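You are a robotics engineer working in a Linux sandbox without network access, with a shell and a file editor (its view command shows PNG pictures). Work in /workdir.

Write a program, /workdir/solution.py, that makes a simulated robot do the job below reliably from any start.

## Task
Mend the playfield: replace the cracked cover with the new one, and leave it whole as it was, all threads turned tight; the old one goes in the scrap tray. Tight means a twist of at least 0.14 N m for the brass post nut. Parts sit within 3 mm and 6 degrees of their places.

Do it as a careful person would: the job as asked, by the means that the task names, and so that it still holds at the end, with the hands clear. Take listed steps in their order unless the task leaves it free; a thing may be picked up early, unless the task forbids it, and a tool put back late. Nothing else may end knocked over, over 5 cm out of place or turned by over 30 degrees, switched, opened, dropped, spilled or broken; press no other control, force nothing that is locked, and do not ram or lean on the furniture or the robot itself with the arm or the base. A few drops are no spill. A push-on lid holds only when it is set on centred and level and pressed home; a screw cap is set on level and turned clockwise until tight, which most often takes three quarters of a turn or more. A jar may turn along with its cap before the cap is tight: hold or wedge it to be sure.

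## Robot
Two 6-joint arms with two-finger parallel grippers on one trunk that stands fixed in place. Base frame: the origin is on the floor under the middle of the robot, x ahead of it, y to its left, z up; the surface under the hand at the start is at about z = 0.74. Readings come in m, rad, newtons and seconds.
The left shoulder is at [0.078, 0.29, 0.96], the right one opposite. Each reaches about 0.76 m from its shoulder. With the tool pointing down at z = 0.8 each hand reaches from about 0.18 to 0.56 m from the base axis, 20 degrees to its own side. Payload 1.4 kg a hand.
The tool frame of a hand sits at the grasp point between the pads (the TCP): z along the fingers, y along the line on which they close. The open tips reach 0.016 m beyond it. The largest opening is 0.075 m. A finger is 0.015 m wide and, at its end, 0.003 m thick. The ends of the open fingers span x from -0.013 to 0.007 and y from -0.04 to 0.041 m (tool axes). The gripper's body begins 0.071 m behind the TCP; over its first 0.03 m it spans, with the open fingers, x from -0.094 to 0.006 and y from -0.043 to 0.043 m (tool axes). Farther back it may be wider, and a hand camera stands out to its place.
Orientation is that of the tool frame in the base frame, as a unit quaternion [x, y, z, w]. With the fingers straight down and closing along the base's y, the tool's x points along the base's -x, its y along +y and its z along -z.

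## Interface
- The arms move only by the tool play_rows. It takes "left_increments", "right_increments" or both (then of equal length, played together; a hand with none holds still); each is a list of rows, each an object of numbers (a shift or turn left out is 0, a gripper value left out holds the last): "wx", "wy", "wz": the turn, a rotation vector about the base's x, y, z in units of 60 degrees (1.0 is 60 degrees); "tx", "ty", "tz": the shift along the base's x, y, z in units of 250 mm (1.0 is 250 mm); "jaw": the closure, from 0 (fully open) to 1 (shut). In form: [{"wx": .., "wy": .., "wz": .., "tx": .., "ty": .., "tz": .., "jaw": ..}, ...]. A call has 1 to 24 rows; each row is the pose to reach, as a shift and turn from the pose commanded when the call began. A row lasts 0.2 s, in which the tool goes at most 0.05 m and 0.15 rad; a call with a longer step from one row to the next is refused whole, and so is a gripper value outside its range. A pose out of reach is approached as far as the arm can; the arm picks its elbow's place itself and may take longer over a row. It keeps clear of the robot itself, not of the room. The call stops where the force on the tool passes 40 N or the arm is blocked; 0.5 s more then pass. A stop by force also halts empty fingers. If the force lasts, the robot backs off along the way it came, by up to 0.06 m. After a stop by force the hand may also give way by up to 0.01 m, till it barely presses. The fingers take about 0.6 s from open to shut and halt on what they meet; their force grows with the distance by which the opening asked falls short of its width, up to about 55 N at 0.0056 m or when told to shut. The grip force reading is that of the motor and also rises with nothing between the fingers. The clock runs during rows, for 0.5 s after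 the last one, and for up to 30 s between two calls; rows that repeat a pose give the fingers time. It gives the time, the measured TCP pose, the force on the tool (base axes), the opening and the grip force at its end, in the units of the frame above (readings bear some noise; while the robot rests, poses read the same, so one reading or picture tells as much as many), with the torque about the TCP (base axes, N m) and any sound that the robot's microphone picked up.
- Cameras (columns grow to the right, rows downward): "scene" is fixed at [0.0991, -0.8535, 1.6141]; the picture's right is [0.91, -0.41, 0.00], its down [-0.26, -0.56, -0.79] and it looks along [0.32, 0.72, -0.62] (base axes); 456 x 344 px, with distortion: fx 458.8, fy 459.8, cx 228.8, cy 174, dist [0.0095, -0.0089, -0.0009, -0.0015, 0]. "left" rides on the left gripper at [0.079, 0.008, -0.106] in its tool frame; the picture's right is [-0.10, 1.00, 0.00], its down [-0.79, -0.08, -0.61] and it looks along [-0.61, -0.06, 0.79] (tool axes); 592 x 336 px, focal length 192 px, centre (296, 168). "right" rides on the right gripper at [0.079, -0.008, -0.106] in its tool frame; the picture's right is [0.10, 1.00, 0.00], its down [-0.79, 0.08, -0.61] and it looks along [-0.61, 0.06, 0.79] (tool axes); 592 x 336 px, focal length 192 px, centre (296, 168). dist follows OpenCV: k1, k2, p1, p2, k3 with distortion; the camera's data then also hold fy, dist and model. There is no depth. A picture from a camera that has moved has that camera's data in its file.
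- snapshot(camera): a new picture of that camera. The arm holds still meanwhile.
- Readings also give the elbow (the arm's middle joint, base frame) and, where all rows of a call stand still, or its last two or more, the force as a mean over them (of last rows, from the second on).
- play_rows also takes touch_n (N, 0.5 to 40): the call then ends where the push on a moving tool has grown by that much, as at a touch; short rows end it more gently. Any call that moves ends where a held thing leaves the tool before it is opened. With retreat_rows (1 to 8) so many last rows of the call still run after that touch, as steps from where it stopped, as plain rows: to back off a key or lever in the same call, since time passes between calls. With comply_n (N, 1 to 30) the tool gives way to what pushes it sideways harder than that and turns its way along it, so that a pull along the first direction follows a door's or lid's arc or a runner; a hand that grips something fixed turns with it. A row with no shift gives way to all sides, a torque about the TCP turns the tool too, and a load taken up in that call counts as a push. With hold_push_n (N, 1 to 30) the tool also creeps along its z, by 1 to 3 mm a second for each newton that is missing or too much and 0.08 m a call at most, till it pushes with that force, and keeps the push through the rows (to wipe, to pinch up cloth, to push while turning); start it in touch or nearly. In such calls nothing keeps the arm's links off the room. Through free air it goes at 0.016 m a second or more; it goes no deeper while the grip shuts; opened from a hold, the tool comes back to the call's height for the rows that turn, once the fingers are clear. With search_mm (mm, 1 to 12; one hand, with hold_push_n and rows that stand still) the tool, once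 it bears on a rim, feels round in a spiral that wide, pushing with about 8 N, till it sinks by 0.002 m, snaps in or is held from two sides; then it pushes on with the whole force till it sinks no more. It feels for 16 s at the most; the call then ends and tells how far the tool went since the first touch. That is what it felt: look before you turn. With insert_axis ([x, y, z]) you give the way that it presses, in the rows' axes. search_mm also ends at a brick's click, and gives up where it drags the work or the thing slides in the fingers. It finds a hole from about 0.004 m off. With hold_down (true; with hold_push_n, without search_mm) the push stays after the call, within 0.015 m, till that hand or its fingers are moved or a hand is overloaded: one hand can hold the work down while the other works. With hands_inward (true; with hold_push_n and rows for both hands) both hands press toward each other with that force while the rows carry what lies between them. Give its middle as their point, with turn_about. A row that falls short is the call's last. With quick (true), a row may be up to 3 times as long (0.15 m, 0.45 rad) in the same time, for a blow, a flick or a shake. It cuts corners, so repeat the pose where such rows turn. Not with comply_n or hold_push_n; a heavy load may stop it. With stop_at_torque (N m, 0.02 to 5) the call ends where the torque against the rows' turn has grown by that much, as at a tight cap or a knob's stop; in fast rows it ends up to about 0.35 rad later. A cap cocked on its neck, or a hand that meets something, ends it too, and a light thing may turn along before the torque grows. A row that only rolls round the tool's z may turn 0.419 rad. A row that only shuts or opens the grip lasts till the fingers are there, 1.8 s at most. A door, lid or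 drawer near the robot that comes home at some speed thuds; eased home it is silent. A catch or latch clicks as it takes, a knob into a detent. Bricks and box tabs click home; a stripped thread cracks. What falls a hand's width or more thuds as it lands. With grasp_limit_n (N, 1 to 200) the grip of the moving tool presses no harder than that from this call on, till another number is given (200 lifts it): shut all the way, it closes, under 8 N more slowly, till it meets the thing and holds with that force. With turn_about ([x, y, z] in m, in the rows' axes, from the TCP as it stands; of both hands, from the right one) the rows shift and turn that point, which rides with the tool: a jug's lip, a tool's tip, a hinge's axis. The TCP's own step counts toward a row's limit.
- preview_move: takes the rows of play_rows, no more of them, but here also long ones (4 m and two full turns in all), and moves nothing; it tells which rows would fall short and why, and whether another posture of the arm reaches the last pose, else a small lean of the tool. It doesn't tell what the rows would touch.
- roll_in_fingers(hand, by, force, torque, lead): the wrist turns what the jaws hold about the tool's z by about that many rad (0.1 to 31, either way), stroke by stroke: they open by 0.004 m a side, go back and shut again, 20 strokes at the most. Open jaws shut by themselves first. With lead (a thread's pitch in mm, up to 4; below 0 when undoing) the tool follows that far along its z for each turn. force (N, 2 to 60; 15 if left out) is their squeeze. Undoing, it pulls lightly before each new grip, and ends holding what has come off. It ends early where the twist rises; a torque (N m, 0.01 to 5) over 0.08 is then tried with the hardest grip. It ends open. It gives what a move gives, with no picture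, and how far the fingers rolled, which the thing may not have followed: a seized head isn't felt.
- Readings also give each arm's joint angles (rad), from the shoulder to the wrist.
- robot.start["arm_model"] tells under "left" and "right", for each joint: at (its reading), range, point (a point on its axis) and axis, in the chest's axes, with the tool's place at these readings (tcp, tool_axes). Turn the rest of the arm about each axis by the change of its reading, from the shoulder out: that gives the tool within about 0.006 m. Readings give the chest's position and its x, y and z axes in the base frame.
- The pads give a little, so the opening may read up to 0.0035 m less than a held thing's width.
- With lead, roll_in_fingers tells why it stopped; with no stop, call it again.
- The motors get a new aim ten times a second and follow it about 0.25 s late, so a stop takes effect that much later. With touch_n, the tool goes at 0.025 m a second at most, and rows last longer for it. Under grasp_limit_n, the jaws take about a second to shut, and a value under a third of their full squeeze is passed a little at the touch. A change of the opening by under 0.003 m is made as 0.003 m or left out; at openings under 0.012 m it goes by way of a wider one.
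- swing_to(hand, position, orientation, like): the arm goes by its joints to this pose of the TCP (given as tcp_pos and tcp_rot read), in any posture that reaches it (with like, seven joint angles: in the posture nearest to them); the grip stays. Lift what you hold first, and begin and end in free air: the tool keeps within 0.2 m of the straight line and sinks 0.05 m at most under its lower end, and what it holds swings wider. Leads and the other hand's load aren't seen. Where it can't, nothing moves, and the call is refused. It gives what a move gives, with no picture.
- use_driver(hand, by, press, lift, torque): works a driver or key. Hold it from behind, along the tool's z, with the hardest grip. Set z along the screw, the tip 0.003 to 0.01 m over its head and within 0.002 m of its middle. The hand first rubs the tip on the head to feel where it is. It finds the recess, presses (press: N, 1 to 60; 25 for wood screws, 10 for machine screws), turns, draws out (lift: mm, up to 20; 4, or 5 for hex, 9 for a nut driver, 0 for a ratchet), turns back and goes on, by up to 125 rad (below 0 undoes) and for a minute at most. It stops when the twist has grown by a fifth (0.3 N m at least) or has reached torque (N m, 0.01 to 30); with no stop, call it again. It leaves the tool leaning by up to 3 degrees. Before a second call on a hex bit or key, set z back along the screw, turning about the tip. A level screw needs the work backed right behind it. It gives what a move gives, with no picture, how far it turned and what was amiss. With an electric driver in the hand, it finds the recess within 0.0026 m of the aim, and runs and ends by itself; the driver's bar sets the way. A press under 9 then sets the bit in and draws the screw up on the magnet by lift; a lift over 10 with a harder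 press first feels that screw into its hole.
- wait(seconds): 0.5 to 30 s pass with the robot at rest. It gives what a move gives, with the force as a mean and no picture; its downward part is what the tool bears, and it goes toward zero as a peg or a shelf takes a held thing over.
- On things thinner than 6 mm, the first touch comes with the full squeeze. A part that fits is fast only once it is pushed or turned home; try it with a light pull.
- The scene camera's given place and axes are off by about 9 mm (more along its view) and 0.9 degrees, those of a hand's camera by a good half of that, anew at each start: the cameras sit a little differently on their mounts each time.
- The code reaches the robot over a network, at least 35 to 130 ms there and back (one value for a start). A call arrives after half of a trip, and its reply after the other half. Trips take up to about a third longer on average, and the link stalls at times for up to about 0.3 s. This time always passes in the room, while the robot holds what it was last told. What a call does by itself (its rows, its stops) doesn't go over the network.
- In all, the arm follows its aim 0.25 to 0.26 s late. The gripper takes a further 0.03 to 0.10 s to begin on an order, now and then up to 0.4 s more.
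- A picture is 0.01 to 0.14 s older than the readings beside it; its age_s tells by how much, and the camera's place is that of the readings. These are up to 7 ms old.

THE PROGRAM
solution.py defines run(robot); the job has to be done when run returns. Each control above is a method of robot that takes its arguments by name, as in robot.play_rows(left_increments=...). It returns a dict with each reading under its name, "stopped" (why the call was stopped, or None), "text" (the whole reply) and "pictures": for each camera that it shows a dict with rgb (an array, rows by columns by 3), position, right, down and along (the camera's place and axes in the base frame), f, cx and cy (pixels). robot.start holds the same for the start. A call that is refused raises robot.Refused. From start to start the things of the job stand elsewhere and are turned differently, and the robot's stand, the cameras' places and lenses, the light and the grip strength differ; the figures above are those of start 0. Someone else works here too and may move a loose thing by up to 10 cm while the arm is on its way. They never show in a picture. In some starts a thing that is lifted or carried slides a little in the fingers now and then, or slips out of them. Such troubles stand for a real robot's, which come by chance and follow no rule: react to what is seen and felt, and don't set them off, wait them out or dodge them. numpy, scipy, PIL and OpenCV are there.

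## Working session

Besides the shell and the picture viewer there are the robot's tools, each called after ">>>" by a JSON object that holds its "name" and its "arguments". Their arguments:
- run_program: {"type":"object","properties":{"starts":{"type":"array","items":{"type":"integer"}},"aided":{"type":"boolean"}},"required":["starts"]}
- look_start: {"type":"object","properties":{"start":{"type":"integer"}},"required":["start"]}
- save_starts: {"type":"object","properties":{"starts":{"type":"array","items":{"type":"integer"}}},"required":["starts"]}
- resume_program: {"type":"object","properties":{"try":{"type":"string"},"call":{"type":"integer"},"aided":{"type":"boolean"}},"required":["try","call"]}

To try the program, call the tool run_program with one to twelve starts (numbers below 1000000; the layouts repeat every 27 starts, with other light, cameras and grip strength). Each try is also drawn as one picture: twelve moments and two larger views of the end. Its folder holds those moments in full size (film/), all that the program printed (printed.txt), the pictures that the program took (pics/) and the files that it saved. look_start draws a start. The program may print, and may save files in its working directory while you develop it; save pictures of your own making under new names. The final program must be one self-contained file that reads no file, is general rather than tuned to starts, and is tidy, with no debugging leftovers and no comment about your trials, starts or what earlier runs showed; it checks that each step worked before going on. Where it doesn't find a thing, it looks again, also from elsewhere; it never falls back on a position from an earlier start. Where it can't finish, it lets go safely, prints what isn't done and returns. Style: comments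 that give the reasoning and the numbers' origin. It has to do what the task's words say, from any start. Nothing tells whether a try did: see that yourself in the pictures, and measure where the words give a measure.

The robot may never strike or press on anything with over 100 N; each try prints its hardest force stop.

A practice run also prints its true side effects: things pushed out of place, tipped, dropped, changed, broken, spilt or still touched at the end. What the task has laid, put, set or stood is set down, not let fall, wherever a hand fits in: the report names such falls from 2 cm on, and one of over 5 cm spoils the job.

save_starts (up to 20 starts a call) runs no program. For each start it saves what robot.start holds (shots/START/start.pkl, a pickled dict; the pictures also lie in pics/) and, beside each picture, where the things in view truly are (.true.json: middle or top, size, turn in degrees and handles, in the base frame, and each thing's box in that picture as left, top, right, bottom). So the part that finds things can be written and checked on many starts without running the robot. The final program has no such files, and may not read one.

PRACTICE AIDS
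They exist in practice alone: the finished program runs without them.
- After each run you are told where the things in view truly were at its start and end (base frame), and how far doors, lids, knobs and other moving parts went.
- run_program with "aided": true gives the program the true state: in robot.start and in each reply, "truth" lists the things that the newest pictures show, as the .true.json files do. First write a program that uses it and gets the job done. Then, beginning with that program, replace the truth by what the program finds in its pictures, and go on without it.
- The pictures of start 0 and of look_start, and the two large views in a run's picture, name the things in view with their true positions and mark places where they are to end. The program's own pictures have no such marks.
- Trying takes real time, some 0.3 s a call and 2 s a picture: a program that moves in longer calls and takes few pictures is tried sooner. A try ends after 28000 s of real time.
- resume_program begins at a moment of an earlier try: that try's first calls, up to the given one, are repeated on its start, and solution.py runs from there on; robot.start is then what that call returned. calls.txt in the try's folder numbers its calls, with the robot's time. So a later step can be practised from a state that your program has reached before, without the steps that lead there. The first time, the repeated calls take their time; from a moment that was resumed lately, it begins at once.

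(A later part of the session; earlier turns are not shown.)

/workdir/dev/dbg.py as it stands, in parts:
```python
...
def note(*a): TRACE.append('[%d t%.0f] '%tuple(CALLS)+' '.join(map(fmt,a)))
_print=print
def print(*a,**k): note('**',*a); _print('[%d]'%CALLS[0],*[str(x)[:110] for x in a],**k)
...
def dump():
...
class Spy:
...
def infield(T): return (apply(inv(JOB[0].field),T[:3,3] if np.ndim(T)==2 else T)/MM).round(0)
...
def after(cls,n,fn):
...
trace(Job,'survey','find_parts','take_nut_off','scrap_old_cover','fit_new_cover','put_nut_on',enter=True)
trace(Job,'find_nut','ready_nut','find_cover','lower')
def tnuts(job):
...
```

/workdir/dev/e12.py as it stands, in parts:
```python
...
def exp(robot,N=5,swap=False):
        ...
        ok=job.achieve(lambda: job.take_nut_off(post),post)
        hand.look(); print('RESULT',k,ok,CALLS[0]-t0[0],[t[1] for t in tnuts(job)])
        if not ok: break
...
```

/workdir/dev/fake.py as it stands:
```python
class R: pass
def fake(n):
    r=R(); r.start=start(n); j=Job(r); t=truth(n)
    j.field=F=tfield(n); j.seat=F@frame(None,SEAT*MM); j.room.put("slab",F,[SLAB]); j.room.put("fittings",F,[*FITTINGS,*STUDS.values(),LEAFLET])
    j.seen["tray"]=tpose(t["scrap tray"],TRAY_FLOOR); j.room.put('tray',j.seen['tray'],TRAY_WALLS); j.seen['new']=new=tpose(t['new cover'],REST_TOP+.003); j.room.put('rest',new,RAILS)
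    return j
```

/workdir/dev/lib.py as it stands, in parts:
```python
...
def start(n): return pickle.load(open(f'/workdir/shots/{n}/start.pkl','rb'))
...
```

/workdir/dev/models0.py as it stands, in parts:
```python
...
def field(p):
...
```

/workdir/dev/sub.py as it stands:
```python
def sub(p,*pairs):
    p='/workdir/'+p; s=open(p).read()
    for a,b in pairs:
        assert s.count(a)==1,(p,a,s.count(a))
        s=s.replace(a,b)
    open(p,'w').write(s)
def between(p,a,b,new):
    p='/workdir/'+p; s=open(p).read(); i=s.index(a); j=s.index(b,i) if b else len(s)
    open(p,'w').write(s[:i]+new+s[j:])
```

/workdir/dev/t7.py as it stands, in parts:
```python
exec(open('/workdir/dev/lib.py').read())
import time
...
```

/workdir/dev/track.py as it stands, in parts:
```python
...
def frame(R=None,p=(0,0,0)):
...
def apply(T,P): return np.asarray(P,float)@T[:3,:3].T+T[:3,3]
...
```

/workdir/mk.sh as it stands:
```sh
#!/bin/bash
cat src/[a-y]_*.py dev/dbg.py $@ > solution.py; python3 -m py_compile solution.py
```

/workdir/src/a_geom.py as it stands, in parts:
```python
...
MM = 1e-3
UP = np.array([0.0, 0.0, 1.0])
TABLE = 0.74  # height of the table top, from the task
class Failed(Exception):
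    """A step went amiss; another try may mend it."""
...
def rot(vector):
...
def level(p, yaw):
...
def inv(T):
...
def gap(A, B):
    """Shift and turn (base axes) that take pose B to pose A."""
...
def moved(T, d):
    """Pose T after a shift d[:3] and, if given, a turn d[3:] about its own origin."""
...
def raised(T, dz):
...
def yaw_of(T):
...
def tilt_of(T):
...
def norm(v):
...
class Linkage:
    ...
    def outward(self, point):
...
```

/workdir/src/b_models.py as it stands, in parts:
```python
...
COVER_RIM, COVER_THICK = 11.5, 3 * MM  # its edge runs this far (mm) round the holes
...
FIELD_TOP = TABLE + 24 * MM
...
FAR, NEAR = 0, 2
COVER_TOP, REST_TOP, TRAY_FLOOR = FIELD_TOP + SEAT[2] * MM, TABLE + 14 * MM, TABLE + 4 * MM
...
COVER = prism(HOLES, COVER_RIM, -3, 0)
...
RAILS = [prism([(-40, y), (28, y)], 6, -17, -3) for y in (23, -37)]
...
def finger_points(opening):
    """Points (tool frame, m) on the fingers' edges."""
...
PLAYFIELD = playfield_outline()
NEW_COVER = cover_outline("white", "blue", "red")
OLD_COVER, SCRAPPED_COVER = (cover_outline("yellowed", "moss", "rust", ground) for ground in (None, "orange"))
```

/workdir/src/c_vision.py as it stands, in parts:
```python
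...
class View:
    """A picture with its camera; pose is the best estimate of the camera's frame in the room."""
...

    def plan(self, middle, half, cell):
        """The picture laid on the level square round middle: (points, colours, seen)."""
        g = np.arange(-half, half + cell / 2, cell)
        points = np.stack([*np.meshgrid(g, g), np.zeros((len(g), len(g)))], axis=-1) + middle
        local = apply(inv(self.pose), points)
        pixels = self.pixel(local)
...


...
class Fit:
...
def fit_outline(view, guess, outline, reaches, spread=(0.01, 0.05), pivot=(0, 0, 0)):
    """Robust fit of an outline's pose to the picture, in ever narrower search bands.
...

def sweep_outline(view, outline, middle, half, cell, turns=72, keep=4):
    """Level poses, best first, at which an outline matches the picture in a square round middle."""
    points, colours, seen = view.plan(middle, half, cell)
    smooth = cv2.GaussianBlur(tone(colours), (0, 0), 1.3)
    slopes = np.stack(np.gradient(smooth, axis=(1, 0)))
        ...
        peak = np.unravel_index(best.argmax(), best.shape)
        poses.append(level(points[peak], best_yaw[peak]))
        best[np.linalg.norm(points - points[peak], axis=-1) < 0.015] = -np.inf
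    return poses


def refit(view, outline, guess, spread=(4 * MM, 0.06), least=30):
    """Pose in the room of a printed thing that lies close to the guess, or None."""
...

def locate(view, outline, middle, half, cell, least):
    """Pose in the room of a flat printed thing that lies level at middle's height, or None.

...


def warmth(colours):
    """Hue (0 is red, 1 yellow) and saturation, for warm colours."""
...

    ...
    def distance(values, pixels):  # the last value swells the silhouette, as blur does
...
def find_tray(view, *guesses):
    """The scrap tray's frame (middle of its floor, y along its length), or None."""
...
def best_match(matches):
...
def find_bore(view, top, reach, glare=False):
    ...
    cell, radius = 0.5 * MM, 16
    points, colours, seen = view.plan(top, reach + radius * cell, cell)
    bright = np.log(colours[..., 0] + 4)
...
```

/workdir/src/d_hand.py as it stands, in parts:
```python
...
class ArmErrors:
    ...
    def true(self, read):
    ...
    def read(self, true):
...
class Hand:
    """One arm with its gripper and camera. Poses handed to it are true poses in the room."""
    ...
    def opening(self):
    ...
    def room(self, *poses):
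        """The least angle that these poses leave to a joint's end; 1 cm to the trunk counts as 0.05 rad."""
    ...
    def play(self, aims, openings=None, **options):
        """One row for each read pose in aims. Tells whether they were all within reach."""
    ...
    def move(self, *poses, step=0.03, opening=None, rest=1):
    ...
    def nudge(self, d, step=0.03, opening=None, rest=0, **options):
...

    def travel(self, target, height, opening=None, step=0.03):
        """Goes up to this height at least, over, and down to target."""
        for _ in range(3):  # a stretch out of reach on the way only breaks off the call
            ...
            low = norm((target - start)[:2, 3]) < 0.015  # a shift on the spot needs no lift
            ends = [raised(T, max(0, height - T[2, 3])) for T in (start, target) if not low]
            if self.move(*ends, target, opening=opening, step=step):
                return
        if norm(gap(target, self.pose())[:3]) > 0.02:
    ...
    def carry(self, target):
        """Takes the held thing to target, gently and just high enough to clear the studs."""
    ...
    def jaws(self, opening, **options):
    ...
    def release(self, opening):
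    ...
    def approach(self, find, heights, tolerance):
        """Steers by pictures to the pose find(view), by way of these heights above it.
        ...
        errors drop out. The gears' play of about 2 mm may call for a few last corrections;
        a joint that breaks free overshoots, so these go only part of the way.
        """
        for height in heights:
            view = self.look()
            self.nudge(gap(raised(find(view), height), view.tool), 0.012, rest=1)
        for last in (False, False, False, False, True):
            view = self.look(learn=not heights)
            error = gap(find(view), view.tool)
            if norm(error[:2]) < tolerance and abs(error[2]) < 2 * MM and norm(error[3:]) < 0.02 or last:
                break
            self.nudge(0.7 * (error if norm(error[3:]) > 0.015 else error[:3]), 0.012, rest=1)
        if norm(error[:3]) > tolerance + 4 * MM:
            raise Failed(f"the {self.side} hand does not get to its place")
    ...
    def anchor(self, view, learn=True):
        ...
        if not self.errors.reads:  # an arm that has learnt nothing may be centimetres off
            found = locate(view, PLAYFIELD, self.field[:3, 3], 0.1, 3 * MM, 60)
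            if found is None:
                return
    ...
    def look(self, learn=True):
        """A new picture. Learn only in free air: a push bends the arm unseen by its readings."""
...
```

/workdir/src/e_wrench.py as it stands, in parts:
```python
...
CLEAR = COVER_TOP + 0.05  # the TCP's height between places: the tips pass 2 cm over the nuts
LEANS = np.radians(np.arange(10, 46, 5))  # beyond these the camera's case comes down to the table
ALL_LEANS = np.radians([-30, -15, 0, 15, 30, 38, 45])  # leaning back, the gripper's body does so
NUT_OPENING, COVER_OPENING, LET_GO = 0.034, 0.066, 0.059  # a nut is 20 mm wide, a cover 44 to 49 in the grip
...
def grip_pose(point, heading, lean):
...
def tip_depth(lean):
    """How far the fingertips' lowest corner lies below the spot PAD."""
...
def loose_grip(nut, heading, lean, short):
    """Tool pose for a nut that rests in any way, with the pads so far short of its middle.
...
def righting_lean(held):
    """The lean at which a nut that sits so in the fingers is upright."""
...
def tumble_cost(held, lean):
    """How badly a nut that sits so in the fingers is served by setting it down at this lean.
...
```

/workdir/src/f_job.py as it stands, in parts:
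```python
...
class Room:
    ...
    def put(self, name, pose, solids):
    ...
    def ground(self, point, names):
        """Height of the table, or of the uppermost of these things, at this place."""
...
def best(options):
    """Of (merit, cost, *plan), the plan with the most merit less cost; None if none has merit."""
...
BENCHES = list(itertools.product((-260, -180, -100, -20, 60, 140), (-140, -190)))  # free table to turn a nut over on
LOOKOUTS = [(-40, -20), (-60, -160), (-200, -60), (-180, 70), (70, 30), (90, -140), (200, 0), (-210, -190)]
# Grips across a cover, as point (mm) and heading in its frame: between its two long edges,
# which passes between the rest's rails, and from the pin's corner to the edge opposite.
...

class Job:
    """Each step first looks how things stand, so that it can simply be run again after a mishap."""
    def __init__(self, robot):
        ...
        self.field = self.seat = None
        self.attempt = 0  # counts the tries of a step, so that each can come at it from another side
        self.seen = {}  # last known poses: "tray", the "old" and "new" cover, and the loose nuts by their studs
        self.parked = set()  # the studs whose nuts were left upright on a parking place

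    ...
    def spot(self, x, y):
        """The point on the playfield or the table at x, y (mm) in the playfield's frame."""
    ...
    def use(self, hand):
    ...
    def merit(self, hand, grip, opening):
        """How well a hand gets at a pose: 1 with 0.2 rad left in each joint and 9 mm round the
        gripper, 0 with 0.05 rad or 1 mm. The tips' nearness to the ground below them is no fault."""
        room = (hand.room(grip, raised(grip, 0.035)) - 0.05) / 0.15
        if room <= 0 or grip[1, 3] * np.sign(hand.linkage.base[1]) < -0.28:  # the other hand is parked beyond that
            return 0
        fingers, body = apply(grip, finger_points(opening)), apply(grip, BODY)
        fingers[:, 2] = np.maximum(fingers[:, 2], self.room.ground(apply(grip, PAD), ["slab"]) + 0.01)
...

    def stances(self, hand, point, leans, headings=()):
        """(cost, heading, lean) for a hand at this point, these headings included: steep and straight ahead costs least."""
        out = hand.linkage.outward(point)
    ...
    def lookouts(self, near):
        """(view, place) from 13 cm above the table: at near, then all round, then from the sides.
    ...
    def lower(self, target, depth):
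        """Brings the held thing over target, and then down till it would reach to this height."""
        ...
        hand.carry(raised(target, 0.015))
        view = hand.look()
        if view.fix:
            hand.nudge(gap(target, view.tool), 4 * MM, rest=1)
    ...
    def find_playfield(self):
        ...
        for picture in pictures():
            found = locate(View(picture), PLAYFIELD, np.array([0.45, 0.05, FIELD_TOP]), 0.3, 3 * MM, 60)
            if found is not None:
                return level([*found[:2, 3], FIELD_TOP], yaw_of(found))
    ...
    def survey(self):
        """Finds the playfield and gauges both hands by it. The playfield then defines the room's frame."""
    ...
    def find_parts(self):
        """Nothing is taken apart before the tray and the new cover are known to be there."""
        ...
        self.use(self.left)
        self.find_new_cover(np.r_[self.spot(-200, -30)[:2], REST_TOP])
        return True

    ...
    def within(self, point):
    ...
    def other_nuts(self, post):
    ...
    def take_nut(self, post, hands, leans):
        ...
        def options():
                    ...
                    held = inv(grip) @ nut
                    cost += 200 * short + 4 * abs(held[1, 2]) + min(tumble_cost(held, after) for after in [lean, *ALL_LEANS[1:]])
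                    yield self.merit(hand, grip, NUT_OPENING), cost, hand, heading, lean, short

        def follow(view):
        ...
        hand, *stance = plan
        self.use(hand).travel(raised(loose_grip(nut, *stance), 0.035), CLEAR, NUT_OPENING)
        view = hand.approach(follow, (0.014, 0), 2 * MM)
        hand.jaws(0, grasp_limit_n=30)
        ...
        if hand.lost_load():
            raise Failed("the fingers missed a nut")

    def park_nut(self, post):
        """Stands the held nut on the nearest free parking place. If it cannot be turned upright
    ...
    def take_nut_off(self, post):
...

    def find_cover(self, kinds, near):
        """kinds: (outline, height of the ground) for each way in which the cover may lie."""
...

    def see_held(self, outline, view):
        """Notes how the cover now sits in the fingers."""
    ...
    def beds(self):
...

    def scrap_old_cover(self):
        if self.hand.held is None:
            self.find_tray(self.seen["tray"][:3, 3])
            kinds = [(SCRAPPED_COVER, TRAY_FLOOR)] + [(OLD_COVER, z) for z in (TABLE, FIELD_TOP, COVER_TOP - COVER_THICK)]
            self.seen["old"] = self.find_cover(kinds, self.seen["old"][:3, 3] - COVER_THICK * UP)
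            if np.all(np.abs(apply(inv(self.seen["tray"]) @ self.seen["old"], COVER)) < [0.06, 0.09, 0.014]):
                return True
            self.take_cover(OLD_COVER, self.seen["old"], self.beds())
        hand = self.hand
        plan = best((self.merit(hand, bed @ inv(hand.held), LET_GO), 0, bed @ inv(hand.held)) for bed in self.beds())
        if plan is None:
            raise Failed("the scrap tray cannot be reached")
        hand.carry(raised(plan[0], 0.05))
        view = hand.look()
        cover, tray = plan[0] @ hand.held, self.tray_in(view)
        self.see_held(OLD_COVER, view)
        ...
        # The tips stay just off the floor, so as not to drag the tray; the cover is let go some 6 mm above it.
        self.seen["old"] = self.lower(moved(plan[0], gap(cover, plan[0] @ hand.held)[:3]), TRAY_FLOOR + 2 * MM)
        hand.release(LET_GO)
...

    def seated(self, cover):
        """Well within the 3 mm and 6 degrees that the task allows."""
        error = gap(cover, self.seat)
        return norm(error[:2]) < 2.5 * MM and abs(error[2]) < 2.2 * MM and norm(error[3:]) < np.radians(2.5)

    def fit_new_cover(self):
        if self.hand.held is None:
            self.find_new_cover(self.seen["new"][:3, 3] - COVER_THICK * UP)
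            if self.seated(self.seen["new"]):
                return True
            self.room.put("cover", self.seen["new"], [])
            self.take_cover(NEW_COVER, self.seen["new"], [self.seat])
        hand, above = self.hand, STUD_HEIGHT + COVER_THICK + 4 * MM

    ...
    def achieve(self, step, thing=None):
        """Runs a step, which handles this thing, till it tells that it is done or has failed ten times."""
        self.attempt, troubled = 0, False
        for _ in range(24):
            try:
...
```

View /workdir/v/a.png

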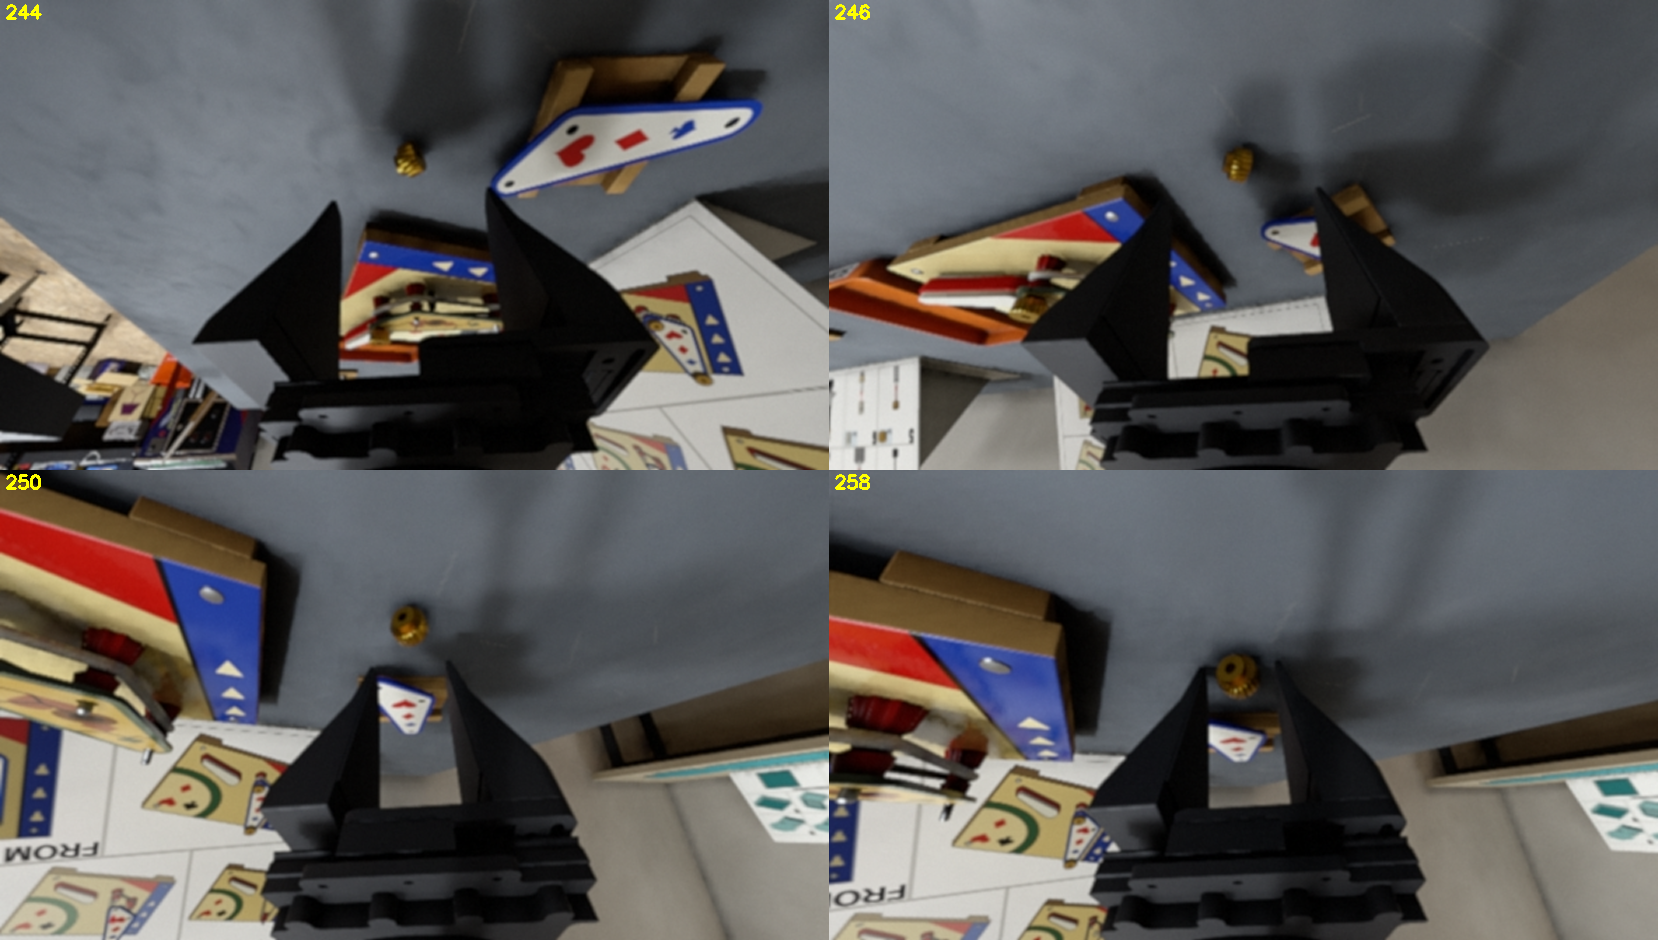

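```bash
cd /workdir && cp -r src old/src_019 && cat > /tmp/ed.py <<'EOF'
import sys; sys.path.insert(0,'/workdir/dev')
from sub import *
sub('src/d_hand.py',
('''    def travel(self, target, height, opening=None, step=0.03):
''','''    def eased(self, T):
        """T, tipped toward or away from the arm as little as leaves its joints some room."""
        side = rot(self.linkage.outward(T[:3, 3]) * UP)[:, 1]
        tipped = (moved(T, np.r_[0, 0, 0, side * angle]) for angle in sorted(np.arange(-6, 7) * 0.1, key=abs))
        return max(tipped, key=lambda pose: min(self.linkage.room(self.errors.read(pose)), 0.08))

    def travel(self, target, height, opening=None, step=0.03):
'''),
('''            ends = [raised(T, max(0, height - T[2, 3])) for T in (start, target) if not low]
            if self.move(*ends, target, opening=opening, step=step):
''','''            ends = [self.eased(raised(T, max(0, height - T[2, 3]))) for T in (start, target) if not low]
            if self.move(*[self.eased(start)] * (self.room(start) < 0), *ends, target, opening=opening, step=step):
'''),
('''        a joint that breaks free overshoots, so these go only part of the way.
        """
        for height in heights:
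            view = self.look()
            self.nudge(gap(raised(find(view), height), view.tool), 0.012, rest=1)
        for last in (False, False, False, False, True):
            view = self.look(learn=not heights)
            error = gap(find(view), view.tool)
            if norm(error[:2]) < tolerance and abs(error[2]) < 2 * MM and norm(error[3:]) < 0.02 or last:
                break
            self.nudge(0.7 * (error if norm(error[3:]) > 0.015 else error[:3]), 0.012, rest=1)
''','''        a joint that breaks free overshoots, so these go only part of the way. After a descent
        the tips may be on the ground, so the corrections then sink by 3 mm (8 N) at most.
        """
        for height in heights:
            view = self.look()
            self.nudge(gap(raised(find(view), height), view.tool), 0.012, rest=1, touch_n=15)
        floor = self.aim[2, 3] - (3 * MM if heights else 0.02)
        for last in (False, False, False, False, True):
            view = self.look(learn=not heights)
            error = gap(find(view), view.tool)
            step = 0.7 * (error if norm(error[3:]) > 0.015 else error[:3])
            step[2] = max(step[2], floor - self.aim[2, 3])
            if norm(error[:2]) < tolerance and abs(step[2]) < 1.4 * MM and norm(error[3:]) < 0.02 or last:
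                break
            self.nudge(step, 0.012, rest=1)
'''))
sub('src/f_job.py',
('''        self.attempt = 0  # counts the tries of a step, so that each can come at it from another side
''','''        self.attempt = 0  # counts the tries of a step, so that each can come at it from another side
        self.tried = []  # the grips that have come to nothing in this step
'''),
('''    def stances(self, hand, point, leans, headings=()):
''','''    def repeats(self, grip):
        """How many failed grips are like this one."""
        return sum(norm(gap(grip, other) / np.repeat([3 * MM, 0.2], 3)) < 1 for other in self.tried)

    def stances(self, hand, point, leans, headings=()):
'''),
('''                    cost += 200 * short + 4 * abs(held[1, 2]) + min(tumble_cost(held, after) for after in [lean, *ALL_LEANS[1:]])
                    yield self.merit(hand, grip, NUT_OPENING), cost, hand, heading, lean, short
''','''                    cost += 100 * short + 4 * abs(held[1, 2]) + min(tumble_cost(held, after) for after in [lean, *ALL_LEANS[1:]])
                    yield self.merit(hand, grip, NUT_OPENING), cost + self.repeats(grip), hand, heading, lean, short
'''),
('''        self.use(hand).travel(raised(loose_grip(nut, *stance), 0.035), CLEAR, NUT_OPENING)
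''','''        self.tried.append(loose_grip(nut, *stance))
        self.use(hand).travel(raised(self.tried[-1], 0.035), CLEAR, NUT_OPENING)
'''),
('''            raise Failed("the fingers missed a nut")
''','''            raise Failed("the fingers missed a nut")
        self.tried.pop()
'''),
('''        self.attempt, troubled = 0, False
''','''        self.attempt, self.tried, troubled = 0, [], False
'''))
sub('dev/e12.py',("[t[1] for t in tnuts(job)])","tnuts(job))"))
EOF
python3 /tmp/ed.py; cat dev/t7.py; cat start0/pics/000_scene.true.json 2>/dev/null | head -5; python3 - <<'EOF'
import json
for t in json.load(open('/workdir/shots/0/pics/000_scene.true.json'))['things']: print({k:v for k,v in t.items() if k!='box'})
EOF
```

```text
exec(open('/workdir/dev/lib.py').read())
import time
class R: pass
seen=set()
for n in range(27):
    r=R(); r.start=start(n); j=Job(r); t=truth(n)
    j.field=F=tfield(n); j.seat=F@frame(None,SEAT*MM); j.room.put("slab",F,[SLAB]); j.room.put("fittings",F,[*FITTINGS,*STUDS.values(),LEAFLET])
    j.tray=j.seen["tray"]=tpose(t["scrap tray"],TRAY_FLOOR); j.room.put('tray',j.tray,TRAY_WALLS); new=tpose(t['new cover'],REST_TOP+.003); j.room.put('rest',new,RAILS)
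    def plan(cover,places):
        o=[]
        for hand,(k,(point,heading)),lean in itertools.product(j.hands,enumerate(COVER_GRIPS),LEANS):
            g=cover_grip(point,heading,lean); m=j.merit(hand,cover@g,COVER_OPENING)
            if m>0: m=min(m,max(j.merit(hand,p@g,LET_GO) for p in places))
            o.append((m,lean,hand.side[0],k,round(np.degrees(lean)),round(float(m),2)))
        return best(o)
    t0=time.time(); s=[n,'new',plan(new,[j.seat])]
    key=tuple(F[:2,3].round(2))
    if key not in seen:
        seen.add(key); s+=[j.seat[:2,3]*1e3,'old',plan(j.seat,j.beds())]
        for post in (NEAR,FAR):
            w=j.wrench(post); o=[]
            for k,pl in enumerate(PARKING):
                foot=j.spot(*pl)
                for c,h,l in j.stances(j.left,foot,[w.lean]):
                    m=j.merit(j.left,nut_grip(foot,h,l),NUT_OPENING); o.append((m,c+8*norm(foot-w.foot),k,round(np.degrees(h)),round(float(m),2)))
            s+=[np.degrees([w.lean,w.left-w.right]),best(o)]
    print(*s,'%.1fs'%(time.time()-t0))
{'name': 'new cover', 'centre': [0.388, 0.198, 0.755], 'size': [0.059, 0.131, 0.003], 'yaw': -79.0, 'tilt': 0, 'foot_top_z': [0.754, 0.757]}
{'name': 'brass post nut', 'centre': [0.543, 0.084, 0.803], 'size': [0.02, 0.02, 0.014], 'yaw': -78.0, 'tilt': 0, 'foot_top_z': [0.796, 0.81]}
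{'name': 'brass post nut', 'centre': [0.445, 0.027, 0.803], 'size': [0.02, 0.02, 0.014], 'yaw': -78.0, 'tilt': 0, 'foot_top_z': [0.796, 0.81]}
{'name': 'cracked cover', 'centre': [0.494, 0.056, 0.794], 'size': [0.059, 0.131, 0.003], 'yaw': -78.0, 'tilt': 0, 'foot_top_z': [0.793, 0.796]}
{'name': 'scrap', 'top': [0.535, -0.176, 0.744], 'size': [0.104, 0.164], 'yaw': -78.0}
{'name': 'cover rest', 'centre': [0.38, 0.202, 0.747], 'size': [0.08, 0.072, 0.014], 'yaw': -79.0, 'tilt': 0, 'foot_top_z': [0.74, 0.754]}
{'name': 'scrap tray', 'centre': [0.535, -0.176, 0.752], 'size': [0.11, 0.17, 0.025], 'yaw': -78.0, 'tilt': 0, 'foot_top_z': [0.74, 0.765]}
```

```bash
cd /workdir && ls runs | tr '\n' ' '; echo; python3 dev/moves.py "cover rest,scrap tray" $(ls runs | grep "^015\|^013\|^014\|^016") 2>&1 | awk '{k=$1 $3 $4; c[k]++; if (c[k]>1) print}' | cut -c1-140 | head -20; python3 dev/moves.py "new cover" $(ls runs | grep "^015") | awk '{c[$1]++; if (c[$1]<=2) print}' | cut -c1-120; grep -h "\*\*" runs/015_*/trace.txt | cut -c1-130 | head -30
```

```text
002_start1 004_start0 005_start0 006_start0 007_start0 008_start0 009_start0 010_start0 011_start0 011_start1 011_start10 011_start13 011_start24 011_start3 012_start0 013_start0 013_start10 014_start0 014_start10 014_start7 015_start101 015_start102 015_start103 015_start104 015_start105 015_start106 015_start107 015_start108 015_start109 015_start110 015_start111 015_start118 016_start0 016_start1 017_start130 017_start132 017_start133 017_start135 017_start138 017_start145 018_start200 018_start202 018_start205 018_start213 018_start219 018_start223 019_start200 019_start202 019_start205 019_start219 019_start226 019_start230 
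start0 3 cover rest [(-202, -75, -17, -79, 0)] tcp [190.   2. 117.]
start0 3 scrap tray [(200, -2, -12, -78, 0)] tcp [190.   2. 117.]
start0 140 scrap tray [(196, 4, -12, -78, 0)] tcp [197.  -4. 116.]
start10 3 cover rest [(-226, 26, -17, -56, 0)] tcp [203.  -5. 118.]
start10 3 scrap tray [(201, -1, -12, -78, 0)] tcp [203.  -5. 118.]
start10 145 scrap tray [(198, -2, -12, -78, 0)] tcp [192.  -1. 115.]
start7 126 scrap tray [(194, -20, -12, -78, 0)] tcp [182. -31. 118.]
start101 3 new cover [(-219, -69, -9, -50, 0)] tcp [203. -44. 111.]
start101 157 new cover [(-219, -69, 7, -50, 0)] tcp [-224.  -80.   18.]
start102 3 new cover [(-196, -56, -9, -74, 0)] tcp [201. -38. 110.]
start102 139 new cover [(-197, -58, 8, -74, 0)] tcp [-205.  -67.   18.]
start103 3 new cover [(-211, -81, -9, -90, 0)] tcp [196. -42. 109.]
start103 159 new cover [(-211, -81, 6, -91, 0)] tcp [-219.  -86.   16.]
start104 3 new cover [(-210, 34, -9, -80, 0)] tcp [217. -48. 112.]
start104 158 new cover [(-210, 33, 6, -80, 0)] tcp [-221.   26.   17.]
start105 3 new cover [(-185, -140, -9, -70, 0)] tcp [216. -40. 110.]
start106 3 new cover [(-231, -36, -9, -91, 0)] tcp [215. -42. 110.]
start106 143 new cover [(-231, -35, 7, -91, 0)] tcp [-240.  -41.   15.]
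start107 3 new cover [(-199, -33, -9, -70, 0)] tcp [206. -37. 113.]
start107 139 new cover [(-200, -35, 8, -71, 0)] tcp [-208.  -43.   18.]
start108 3 new cover [(-196, -68, -9, -79, 0)] tcp [198. -39. 112.]
start108 161 new cover [(-197, -69, 7, -79, 0)] tcp [-207.  -79.   20.]
start109 3 new cover [(-219, 74, -9, -48, 0)] tcp [210. -44. 111.]
start109 142 new cover [(-218, 74, 8, -48, 0)] tcp [-223.   61.   17.]
start110 3 new cover [(-194, -111, -9, -69, 0)] tcp [204. -39. 114.]
start110 139 new cover [(-194, -111, 8, -69, 0)] tcp [-200. -117.   17.]
start111 3 new cover [(-216, 41, -9, -66, 0)] tcp [210. -40. 105.]
start111 135 new cover [(-217, 40, 7, -66, 0)] tcp [-225.   30.   15.]
start118 3 new cover [(-222, 35, -9, -56, 0)] tcp [203. -40. 101.]
[129 t292] ** Trying again: a place is out of the left arm's reach
[134 t297] ** Trying again: a place is out of the left arm's reach
[139 t302] ** Trying again: a place is out of the left arm's reach
[144 t308] ** Trying again: a place is out of the left arm's reach
[149 t313] ** Trying again: a place is out of the left arm's reach
[154 t317] ** Trying again: a place is out of the left arm's reach
[159 t322] ** Trying again: a place is out of the left arm's reach
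[164 t326] ** Trying again: a place is out of the left arm's reach
[169 t331] ** Trying again: a place is out of the left arm's reach
[174 t336] ** Trying again: a place is out of the left arm's reach
[179 t340] ** Trying again: a place is out of the left arm's reach
[184 t345] ** Trying again: a place is out of the left arm's reach
[184 t345] ** Not done: fit the new cover, put on the far nut, put on the near nut
[134 t306] ** Trying again: a cover is not where it was
[152 t337] ** Trying again: the right hand lost what it held
[161 t356] ** Trying again: a cover cannot be reached
[169 t377] ** Trying again: a cover cannot be reached
[180 t406] ** Trying again: a cover is not where it was
[187 t419] ** Trying again: a cover cannot be reached
[195 t438] ** Trying again: a cover cannot be reached
[206 t468] ** Trying again: a cover is not where it was
[216 t491] ** Trying again: a cover is not where it was
[223 t504] ** Trying again: a cover cannot be reached
[234 t534] ** Trying again: a cover is not where it was
[266 t578] ** Not done: scrap the old cover, fit the new cover, put on the far nut, put on the near nut
```

```bash
cd /workdir && cat > /tmp/ed.py <<'EOF'
import sys; sys.path.insert(0,'/workdir/dev')
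from sub import *
sub('src/c_vision.py',
('''    def plan(self, middle, half, cell):
        """The picture laid on the level square round middle: (points, colours, seen)."""
        g = np.arange(-half, half + cell / 2, cell)
        points = np.stack([*np.meshgrid(g, g), np.zeros((len(g), len(g)))], axis=-1) + middle
''','''    def plan(self, plane, half, cell):
        """The picture laid on a square in the x and y of the frame plane: (points, colours, seen)."""
        g = np.arange(-half, half + cell / 2, cell)
        points = apply(plane, np.stack([*np.meshgrid(g, g), np.zeros((len(g), len(g)))], axis=-1))
'''),
('''def sweep_outline(view, outline, middle, half, cell, turns=72, keep=4):
    """Level poses, best first, at which an outline matches the picture in a square round middle."""
    points, colours, seen = view.plan(middle, half, cell)
''','''def sweep_outline(view, outline, plane, half, cell, turns=72, keep=4):
    """Poses, best first, at which an outline matches the picture in a square of this plane."""
    points, colours, seen = view.plan(plane, half, cell)
'''),
('''        poses.append(level(points[peak], best_yaw[peak]))
''','''        poses.append(frame(plane[:3, :3] @ rot(best_yaw[peak] * UP), points[peak]))
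'''),
('view.plan(top, reach + radius * cell, cell)','view.plan(frame(None, top), reach + radius * cell, cell)'))
between('src/c_vision.py','def locate(','def warmth(','''def locate(view, outline, plane, half, cell, least):
    """(share of its edges that agree, pose in the room) for each place where a flat printed thing shows near this plane.

    The leaflet shows the same things, but smaller and on a slope: a match counts only if
    its own perspective puts it within 3 cm and 0.3 rad of the plane.
    """
    for pose in sweep_outline(view, outline, plane, half, cell):
        guess = inv(view.pose) @ pose
        fit = fit_outline(view, guess, outline, (8, 6, 4, 2, 2), (0.01, 0.1), guess[:3, 3])
        if fit and fit.count >= least and fit.share > 0.5:
            off = inv(plane) @ view.pose @ fit.pose
            if abs(off[2, 3]) < 0.03 and tilt_of(off) < 0.3:
                yield fit.count, plane @ off


''')
sub('src/c_vision.py',('(share of its edges that agree, pose in the room)','(count of edge points that agree, pose)'))
sub('src/d_hand.py',
('''            found = locate(view, PLAYFIELD, self.field[:3, 3], 0.1, 3 * MM, 60)
''','''            _, found = best_match(locate(view, PLAYFIELD, self.field, 0.1, 3 * MM, 60))
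'''))
sub('src/f_job.py',
('''            found = locate(View(picture), PLAYFIELD, np.array([0.45, 0.05, FIELD_TOP]), 0.3, 3 * MM, 60)
''','''            _, found = best_match(locate(View(picture), PLAYFIELD, frame(None, [0.45, 0.05, FIELD_TOP]), 0.3, 3 * MM, 60))
'''),
('''        room = (hand.room(grip, raised(grip, 0.035)) - 0.05) / 0.15
        if room <= 0 or grip[1, 3] * np.sign(hand.linkage.base[1]) < -0.28:  # the other hand is parked beyond that
            return 0
''','''        room = (hand.room(grip, raised(grip, 0.035)) - 0.05) / 0.15
        if room < -0.25 or grip[1, 3] * np.sign(hand.linkage.base[1]) < -0.28:  # the other hand is parked beyond that
            return -1
'''),
('''        self.find_new_cover(np.r_[self.spot(-200, -30)[:2], REST_TOP])
''','''        self.find_new_cover(np.r_[self.spot(-200, -30)[:2], REST_TOP + COVER_THICK])
'''))
between('src/f_job.py','# Grips across a cover','class Job:','''# Grips across a cover, as point (mm) and heading in its frame: between its two long edges, which
# passes between the rest's rails, from the pin's corner to the edge opposite, and nearer its narrow end.
COVER_GRIPS = [(point, np.radians(heading + turn), cost) for turn in (0, 180)
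               for point, heading, cost in (((-8, -5), 99.2, 0), ((-5.4, -23), 106, 0), ((-11, 13), 99.2, 0.5))]
COVER_LEANS = np.r_[np.radians([-15, 0]), LEANS]


''')
between('src/f_job.py','    def find_cover(self','    def see_held(','''    def find_cover(self, outline, near, kinds=()):
        """Pose of a cover that lies level on something or, having slipped, propped up on it.

        kinds: (outline, plane) for further ways in which it may look.
        """
        heights = np.array([TABLE, REST_TOP, FIELD_TOP, COVER_TOP - COVER_THICK]) + COVER_THICK
        for view, place in self.lookouts(near):
            flat = [frame(None, [*place[:2], z]) for z in heights]
            propped = [frame(rot(0.4 * rot(k * np.pi / 3 * UP)[0]), [*place[:2], FIELD_TOP]) for k in range(6)]
            for group in (kinds, *([(outline, plane) for plane in planes] for planes in (flat, propped))):
                found = [match for kind in group for match in locate(view, *kind, 0.14, 1.4 * MM, 40)]
                _, cover = best_match((count, pose) for count, pose in found
                                      if self.within(pose[:3, 3]) and apply(pose, COVER)[:, 2].min() > TABLE - 0.012)
                if cover is not None:
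                    return cover
        raise Failed("a cover was not found")

    def find_new_cover(self, near):
        self.seen["new"] = self.find_cover(NEW_COVER, near)
        self.room.put("cover", self.seen["new"], [COVER])
        if abs(self.seen["new"][2, 3] - REST_TOP - COVER_THICK) < 5 * MM and tilt_of(self.seen["new"]) < 0.05:
            self.seen["rest"] = level([*self.seen["new"][:2, 3], REST_TOP + COVER_THICK], yaw_of(self.seen["new"]))
            self.room.put("rest", self.seen["rest"], RAILS)

    def cover_grips(self, cover):
        """(cost, tool pose) for the ways to take a cover by its edges, with the jaws along it or, if it is tilted, level.

        The tips reach 4 mm below its underside, or just press on the ground.
        """
        for point, heading, cost in COVER_GRIPS:
            middle, across = apply(cover, np.r_[point, 0] * MM), cover[:3, :3] @ rot(heading * UP)[:, 1]
            slope = np.arcsin(across[2])
            for roll, lean in itertools.product((slope, 0) if abs(slope) > 0.1 else (slope,), COVER_LEANS):
                depth = 7 * MM + 0.024 * abs(slope - roll)
                grip = (level(middle, np.arctan2(-across[0], across[1])) @ frame(rot([roll, 0, 0]))
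                        @ grip_pose((tip_depth(lean) - depth) * UP, 0, lean))
                tips = [finger[finger[:, 2].argmin()] for finger in np.split(apply(grip, finger_points(COVER_OPENING)), 2)]
                lift = max(0, *(self.room.ground(tip, ["slab"]) - 2 * MM - tip[2] for tip in tips))
                if lift < 6 * MM:
                    yield cost + abs(lean - LEANS[0]) + 0.5 * abs(roll), raised(grip, lift)

    def cover_plan(self, cover, places):
        """(hand, tool pose) for taking a cover so that the hand can also lay it at one of these poses, or None."""
        def options():
            for (cost, grip), hand in itertools.product(self.cover_grips(cover), self.hands):
                merit = self.merit(hand, grip, COVER_OPENING)
                if merit > 0:
                    merit = min(merit, max((self.merit(hand, place @ inv(cover) @ grip, LET_GO) for place in places), default=0))
                yield merit, cost + self.repeats(grip) + 0.1 * (hand is not self.hand), hand, grip
        return best(options())

    def stages(self, places):
        """Poses on the free table from which a hand can take a cover to one of these poses."""
        poses = [level(self.spot(*place) + COVER_THICK * UP, yaw_of(self.field) + turn) for place in BENCHES for turn in (0, 1, -1)]
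        return [pose for pose in poses if self.room.distance(apply(pose, NEW_COVER.points)) > 0.02 and self.cover_plan(pose, places)]

    def take_cover(self, name, outline, places):
        """Picks a cover up in a grip that serves for one of these poses, or else for a stage on the way."""
        cover, looks = self.seen[name], itertools.count()

        def follow(view):
            found = refit(view, outline, self.seen[name])
            if found is None or norm(gap(found, self.seen[name])[:3]) > 0.012:
                if next(looks) == 0 and cover is not self.seat:  # from closer up the fingers may hide too much of it
                    raise Failed("a cover is not where it was")
            elif cover is not self.seat:
                self.seen[name] = found
                next(looks)
            return self.seen[name] @ inv(cover) @ grip
        self.other_nuts(None)
        plan = self.cover_plan(cover, places) or self.cover_plan(cover, self.stages(places))
        if plan is None:
            raise Failed("a cover cannot be reached")
        hand, grip = plan
        self.tried.append(grip)
        self.use(hand).travel(raised(grip, 0.04), CLEAR, COVER_OPENING)
        hand.approach(follow, (0.014, 0), 2.5 * MM)
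        hand.jaws(0, grasp_limit_n=20)
        if not 0.025 < hand.opening() < 0.058:
            raise Failed("the fingers missed a cover")
        hand.held, hand.shape = inv(grip) @ cover, COVER
        hand.nudge(0.018 * UP, 4 * MM)
        self.see_held(outline, hand.look())

    def aim_cover(self, name, places):
        """The tool pose that lays the held cover at one of these poses. If there is none
        in this grip, the cover is laid on the table, to be taken anew."""
        def choose(places):  # the grip was planned with a margin, some of which may be used up
            poses = [place @ inv(hand.held) for place in places]
            return best((self.merit(hand, pose, LET_GO) + 0.25, 0, pose) for pose in poses)
        hand = self.hand
        plan = choose(places)
        if plan:
            return plan[0]
        plan = choose(self.stages(places))
        if plan is None:
            raise Failed("no place was found for a cover")
        self.seen[name] = self.lower(plan[0], TABLE)
        hand.release(LET_GO)
        return None

''')
between('src/f_job.py','    def scrap_old_cover(self','        view = hand.look()\n        cover, tray','''    def scrap_old_cover(self):
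        if self.hand.held is None:
            self.find_tray(self.seen["tray"][:3, 3])
            cover = self.find_cover(OLD_COVER, self.seen["old"][:3, 3], [(SCRAPPED_COVER, raised(self.seen["tray"], COVER_THICK))])
            if np.all(np.abs(apply(inv(self.seen["tray"]) @ cover, COVER)) < [0.06, 0.09, 0.014]):
                return True
            self.seen["old"] = self.seat if self.seated(cover, 2) else cover
            self.take_cover("old", OLD_COVER, self.beds())
        hand, target = self.hand, self.aim_cover("old", self.beds())
        if target is None:
            return False
        hand.carry(raised(target, 0.05))
''')
sub('src/f_job.py',
('cover, tray = plan[0] @ hand.held, self','cover, tray = target @ hand.held, self'),
('self.lower(moved(plan[0], gap(cover, plan[0] @ hand.held)[:3])','self.lower(moved(target, gap(cover, target @ hand.held)[:3])'),
('''    def seated(self, cover):
        """Well within the 3 mm and 6 degrees that the task allows."""
        error = gap(cover, self.seat)
''','''    def seated(self, cover, slack=1):
        """With a slack of 1, well within the 3 mm and 6 degrees that the task allows."""
        error = gap(cover, self.seat) / slack
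'''),
('''            self.find_new_cover(self.seen["new"][:3, 3] - COVER_THICK * UP)
''','''            self.find_new_cover(self.seen["new"][:3, 3])
'''),
('''            self.take_cover(NEW_COVER, self.seen["new"], [self.seat])
        hand, above''','''            self.take_cover("new", NEW_COVER, [self.seat])
        if self.aim_cover("new", [self.seat]) is None:
            return False
        hand, above'''))
EOF
python3 /tmp/ed.py
cat > dev/t18.py <<'EOF'
# coverage of cover plans: nominal, and moved / dropped covers
exec(open('/workdir/dev/lib.py').read()); exec(open('/workdir/dev/fake.py').read())
import time
from multiprocessing import Pool
def desc(p,cover):
    if not p: return None
    g=inv(cover)@p[1]; return p[0].side[0]+'%d'%round(np.degrees(righting_lean(inv(p[1]))))+'@%d'%round(g[1,3]*1e3)
def one(n):
    j=fake(n); new=j.seen['new']; t0=time.time()
    s='%d new %s old %s'%(n,desc(j.cover_plan(new,[j.seat]),new),desc(j.cover_plan(j.seat,j.beds()),j.seat))
    st=j.stages([j.seat]); so=j.stages(j.beds()); s+=' stages %d %d'%(len(st),len(so))
    rng=np.random.default_rng(n); res=[]
    for k in range(24):
        for _ in range(99):
            a=rng.uniform(0,6.3); c=level(np.r_[new[:2,3]+.1*np.sqrt(rng.uniform())*np.array([np.cos(a),np.sin(a)]),TABLE+.003],yaw_of(new)+rng.normal(0,.4))
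            if j.room.distance(apply(c,NEW_COVER.points))>.003: break
        res.append('d' if j.cover_plan(c,[j.seat]) else 's' if j.cover_plan(c,st) else 'X(%d,%d)'%tuple(c[:2,3]*1e3))
    return s+' '+''.join(res)+' %.0fs'%(time.time()-t0)
with Pool(8) as p:
    for s in p.imap(one,range(27)): print(s)
EOF
nproc; OMP_NUM_THREADS=1 python3 dev/t18.py
```

```text
2
0 new l10@-7 old r25@-9 stages 20 19 ddddddddX(392,127)ddddddddddddddd 79s
1 new l10@-7 old r25@-9 stages 24 20 ddddddddddX(483,204)ddddddddddddd 82s
2 new l10@-7 old r25@-9 stages 14 14 X(237,255)sdsddX(233,243)dX(227,250)ddX(253,269)dddX(241,253)dddddddd 58s
3 new l10@-7 old l35@-11 stages 28 28 dddddddddddddddddddddddd 88s
4 new l10@-7 old r25@-9 stages 21 20 dddddddddddddddddX(390,180)X(408,178)ddddd 76s
5 new l10@-7 old r25@-9 stages 22 20 dddddddddddddddddddddddd 78s
6 new l10@-7 old r15@-8 stages 20 22 dddddddddddddddddddddddd 78s
7 new l10@-7 old l40@-11 stages 16 14 ddddddddX(234,316)dX(262,313)ddddddddddddd 60s
8 new l10@-7 old l40@-11 stages 16 14 dX(256,346)sddddddddddddX(372,239)X(219,316)ddddddd 60s
9 new l10@-7 old r25@-9 stages 15 15 ddddddddsdsddddddddddddd 65s
10 new l10@-7 old r45@-30 stages 28 18 ddddddddddddddddddX(568,269)ddddd 93s
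11 new l10@-7 old r15@-8 stages 13 13 dX(325,73)sdsX(254,197)ddddddX(216,117)ddX(218,198)dddddsX(210,180)d 57s
12 new l10@-7 old r25@-9 stages 24 20 ddX(443,184)ddddX(391,173)ddddddX(420,180)ddX(464,183)dddddd 77s
13 new l20@-8 old r15@-8 stages 25 26 dddddX(453,76)dsdddddddddddddddd 97s
14 new l10@-7 old r15@-8 stages 22 23 ddddddddX(478,126)dddddddX(483,123)dddX(483,130)ddd 82s
15 new l10@-7 old r25@-9 stages 13 12 sdX(386,126)dsdsdddddsdddddsddddX(254,183) 62s
16 new l20@-8 old r15@-8 stages 25 26 dddddddddddddddddddddddd 95s
17 new l10@-7 old r25@-9 stages 24 20 dddddddddddddddddddddddd 79s
18 new l10@-7 old r25@-9 stages 18 17 dddddddddddddddddddddddd 63s
19 new l10@-7 old l40@-11 stages 18 15 dddddddddddddddddddddddd 64s
20 new l10@-7 old r25@-9 stages 19 19 dddddddddddddddddddddddd 75s
21 new l10@-7 old r25@-9 stages 20 19 dddddddddddddddddddddddd 68s
22 new l10@-7 old r15@-8 stages 16 18 X(392,101)ddddddddddsddddddddddsd 63s
23 new l10@-7 old r25@-9 stages 27 23 X(458,157)dddddX(536,161)ddddddddX(539,165)ddX(540,170)dddds 70s
24 new l-15@-2 old l15@-8 stages 12 12 X(217,368)ddX(206,394)X(282,255)dddX(203,370)dddX(177,383)dddX(169,296)X(219,400)dX(219,235)X(195,380)ddX(196,382) 40s
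25 new l10@-7 old l40@-11 stages 21 17 ddddddddddddddddddddX(377,251)ddd 44s
26 new l10@-7 old r25@-9 stages 22 20 dddddddddddddddddddddddd 38s
```

```bash
cd /workdir
cat > dev/e13.py <<'EOF'
# injected cover drops along the nominal way
BUD={'old':3,'new':4}; NOM={}
_carry=Hand.carry
def tcov(job,name):
    if job.robot.stale: return 'stale'
    return [(infield(apply(job.W,t['centre'])).tolist(),round(t['yaw']),round(t['tilt'])) for t in job.robot.truth or [] if t['name']==dict(old='cracked cover',new='new cover')[name]]
def carry(self,target):
    job=JOB[0]; name='old' if TAG[0]=='scrap_old_cover' else 'new'
    if self.shape is COVER and BUD[name]>0:
        BUD[name]-=1; A=NOM[name]; B=job.beds()[0] if name=='old' else job.seat
        if name=='old': B=level(B[:3,3],yaw_of(A))
        u=RNG[0].uniform(0,1); P=moved(A,gap(B,A)*u); P[2,3]=COVER_TOP+.023
        if self.room(P@inv(self.held))>.03:
            _carry(self,P@inv(self.held)); note('DROP',name,infield(P))
            self.play([self.aim]*2,self.opening()+.010); self.jaws(0); self.jaws(0)
    return _carry(self,target)
Hand.carry=carry
after(Job,'find_cover',lambda s,r,*a: hasattr(s,'W') and note('   found',infield(r).tolist(),round(np.degrees(yaw_of(r))),round(np.degrees(tilt_of(r))),'true',tcov(s,'old' if a[0] is OLD_COVER else 'new')))
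after(Job,'stages',lambda s,r,*a: note('   stages',len(r)))
RNG=[None]
def exp(robot):
    job=Job(robot); job.survey(); job.find_parts()
    RNG[0]=np.random.default_rng(int(robot.start['left_tcp_pos'][0]*1e5)); NOM.update(old=job.seat,new=job.seen['new'])
    for post in (NEAR,FAR): job.achieve(lambda: job.take_nut_off(post),post)
    print('RESULT old',job.achieve(job.scrap_old_cover,'old'),BUD)
    job.achieve(job.withdraw)
    print('RESULT new',job.achieve(job.fit_new_cover,'new'),BUD)
    job.achieve(job.withdraw)
def run(robot):
    try: exp(Spy(robot))
    except Exception: _print(traceback.format_exc()[-700:])
    dump()
EOF
sed -i "s/^def print(\*a,\*\*k): note('\*\*',\*a); _print.*/def print(*a,**k):\n    note('**',*a)\n    if not (QUIET and a[0]=='Trying again:'): _print('[%d]'%CALLS[0],*[str(x)[:110] for x in a],**k)\nQUIET=False/" dev/dbg.py; echo "QUIET=True" >> dev/e13.py; sed -i "s/trace(Job,'find_nut','ready_nut','find_cover','lower')/trace(Job,'find_nut','ready_nut','lower')/" dev/dbg.py; ./mk.sh dev/e13.py
```

```text
(no output)
```

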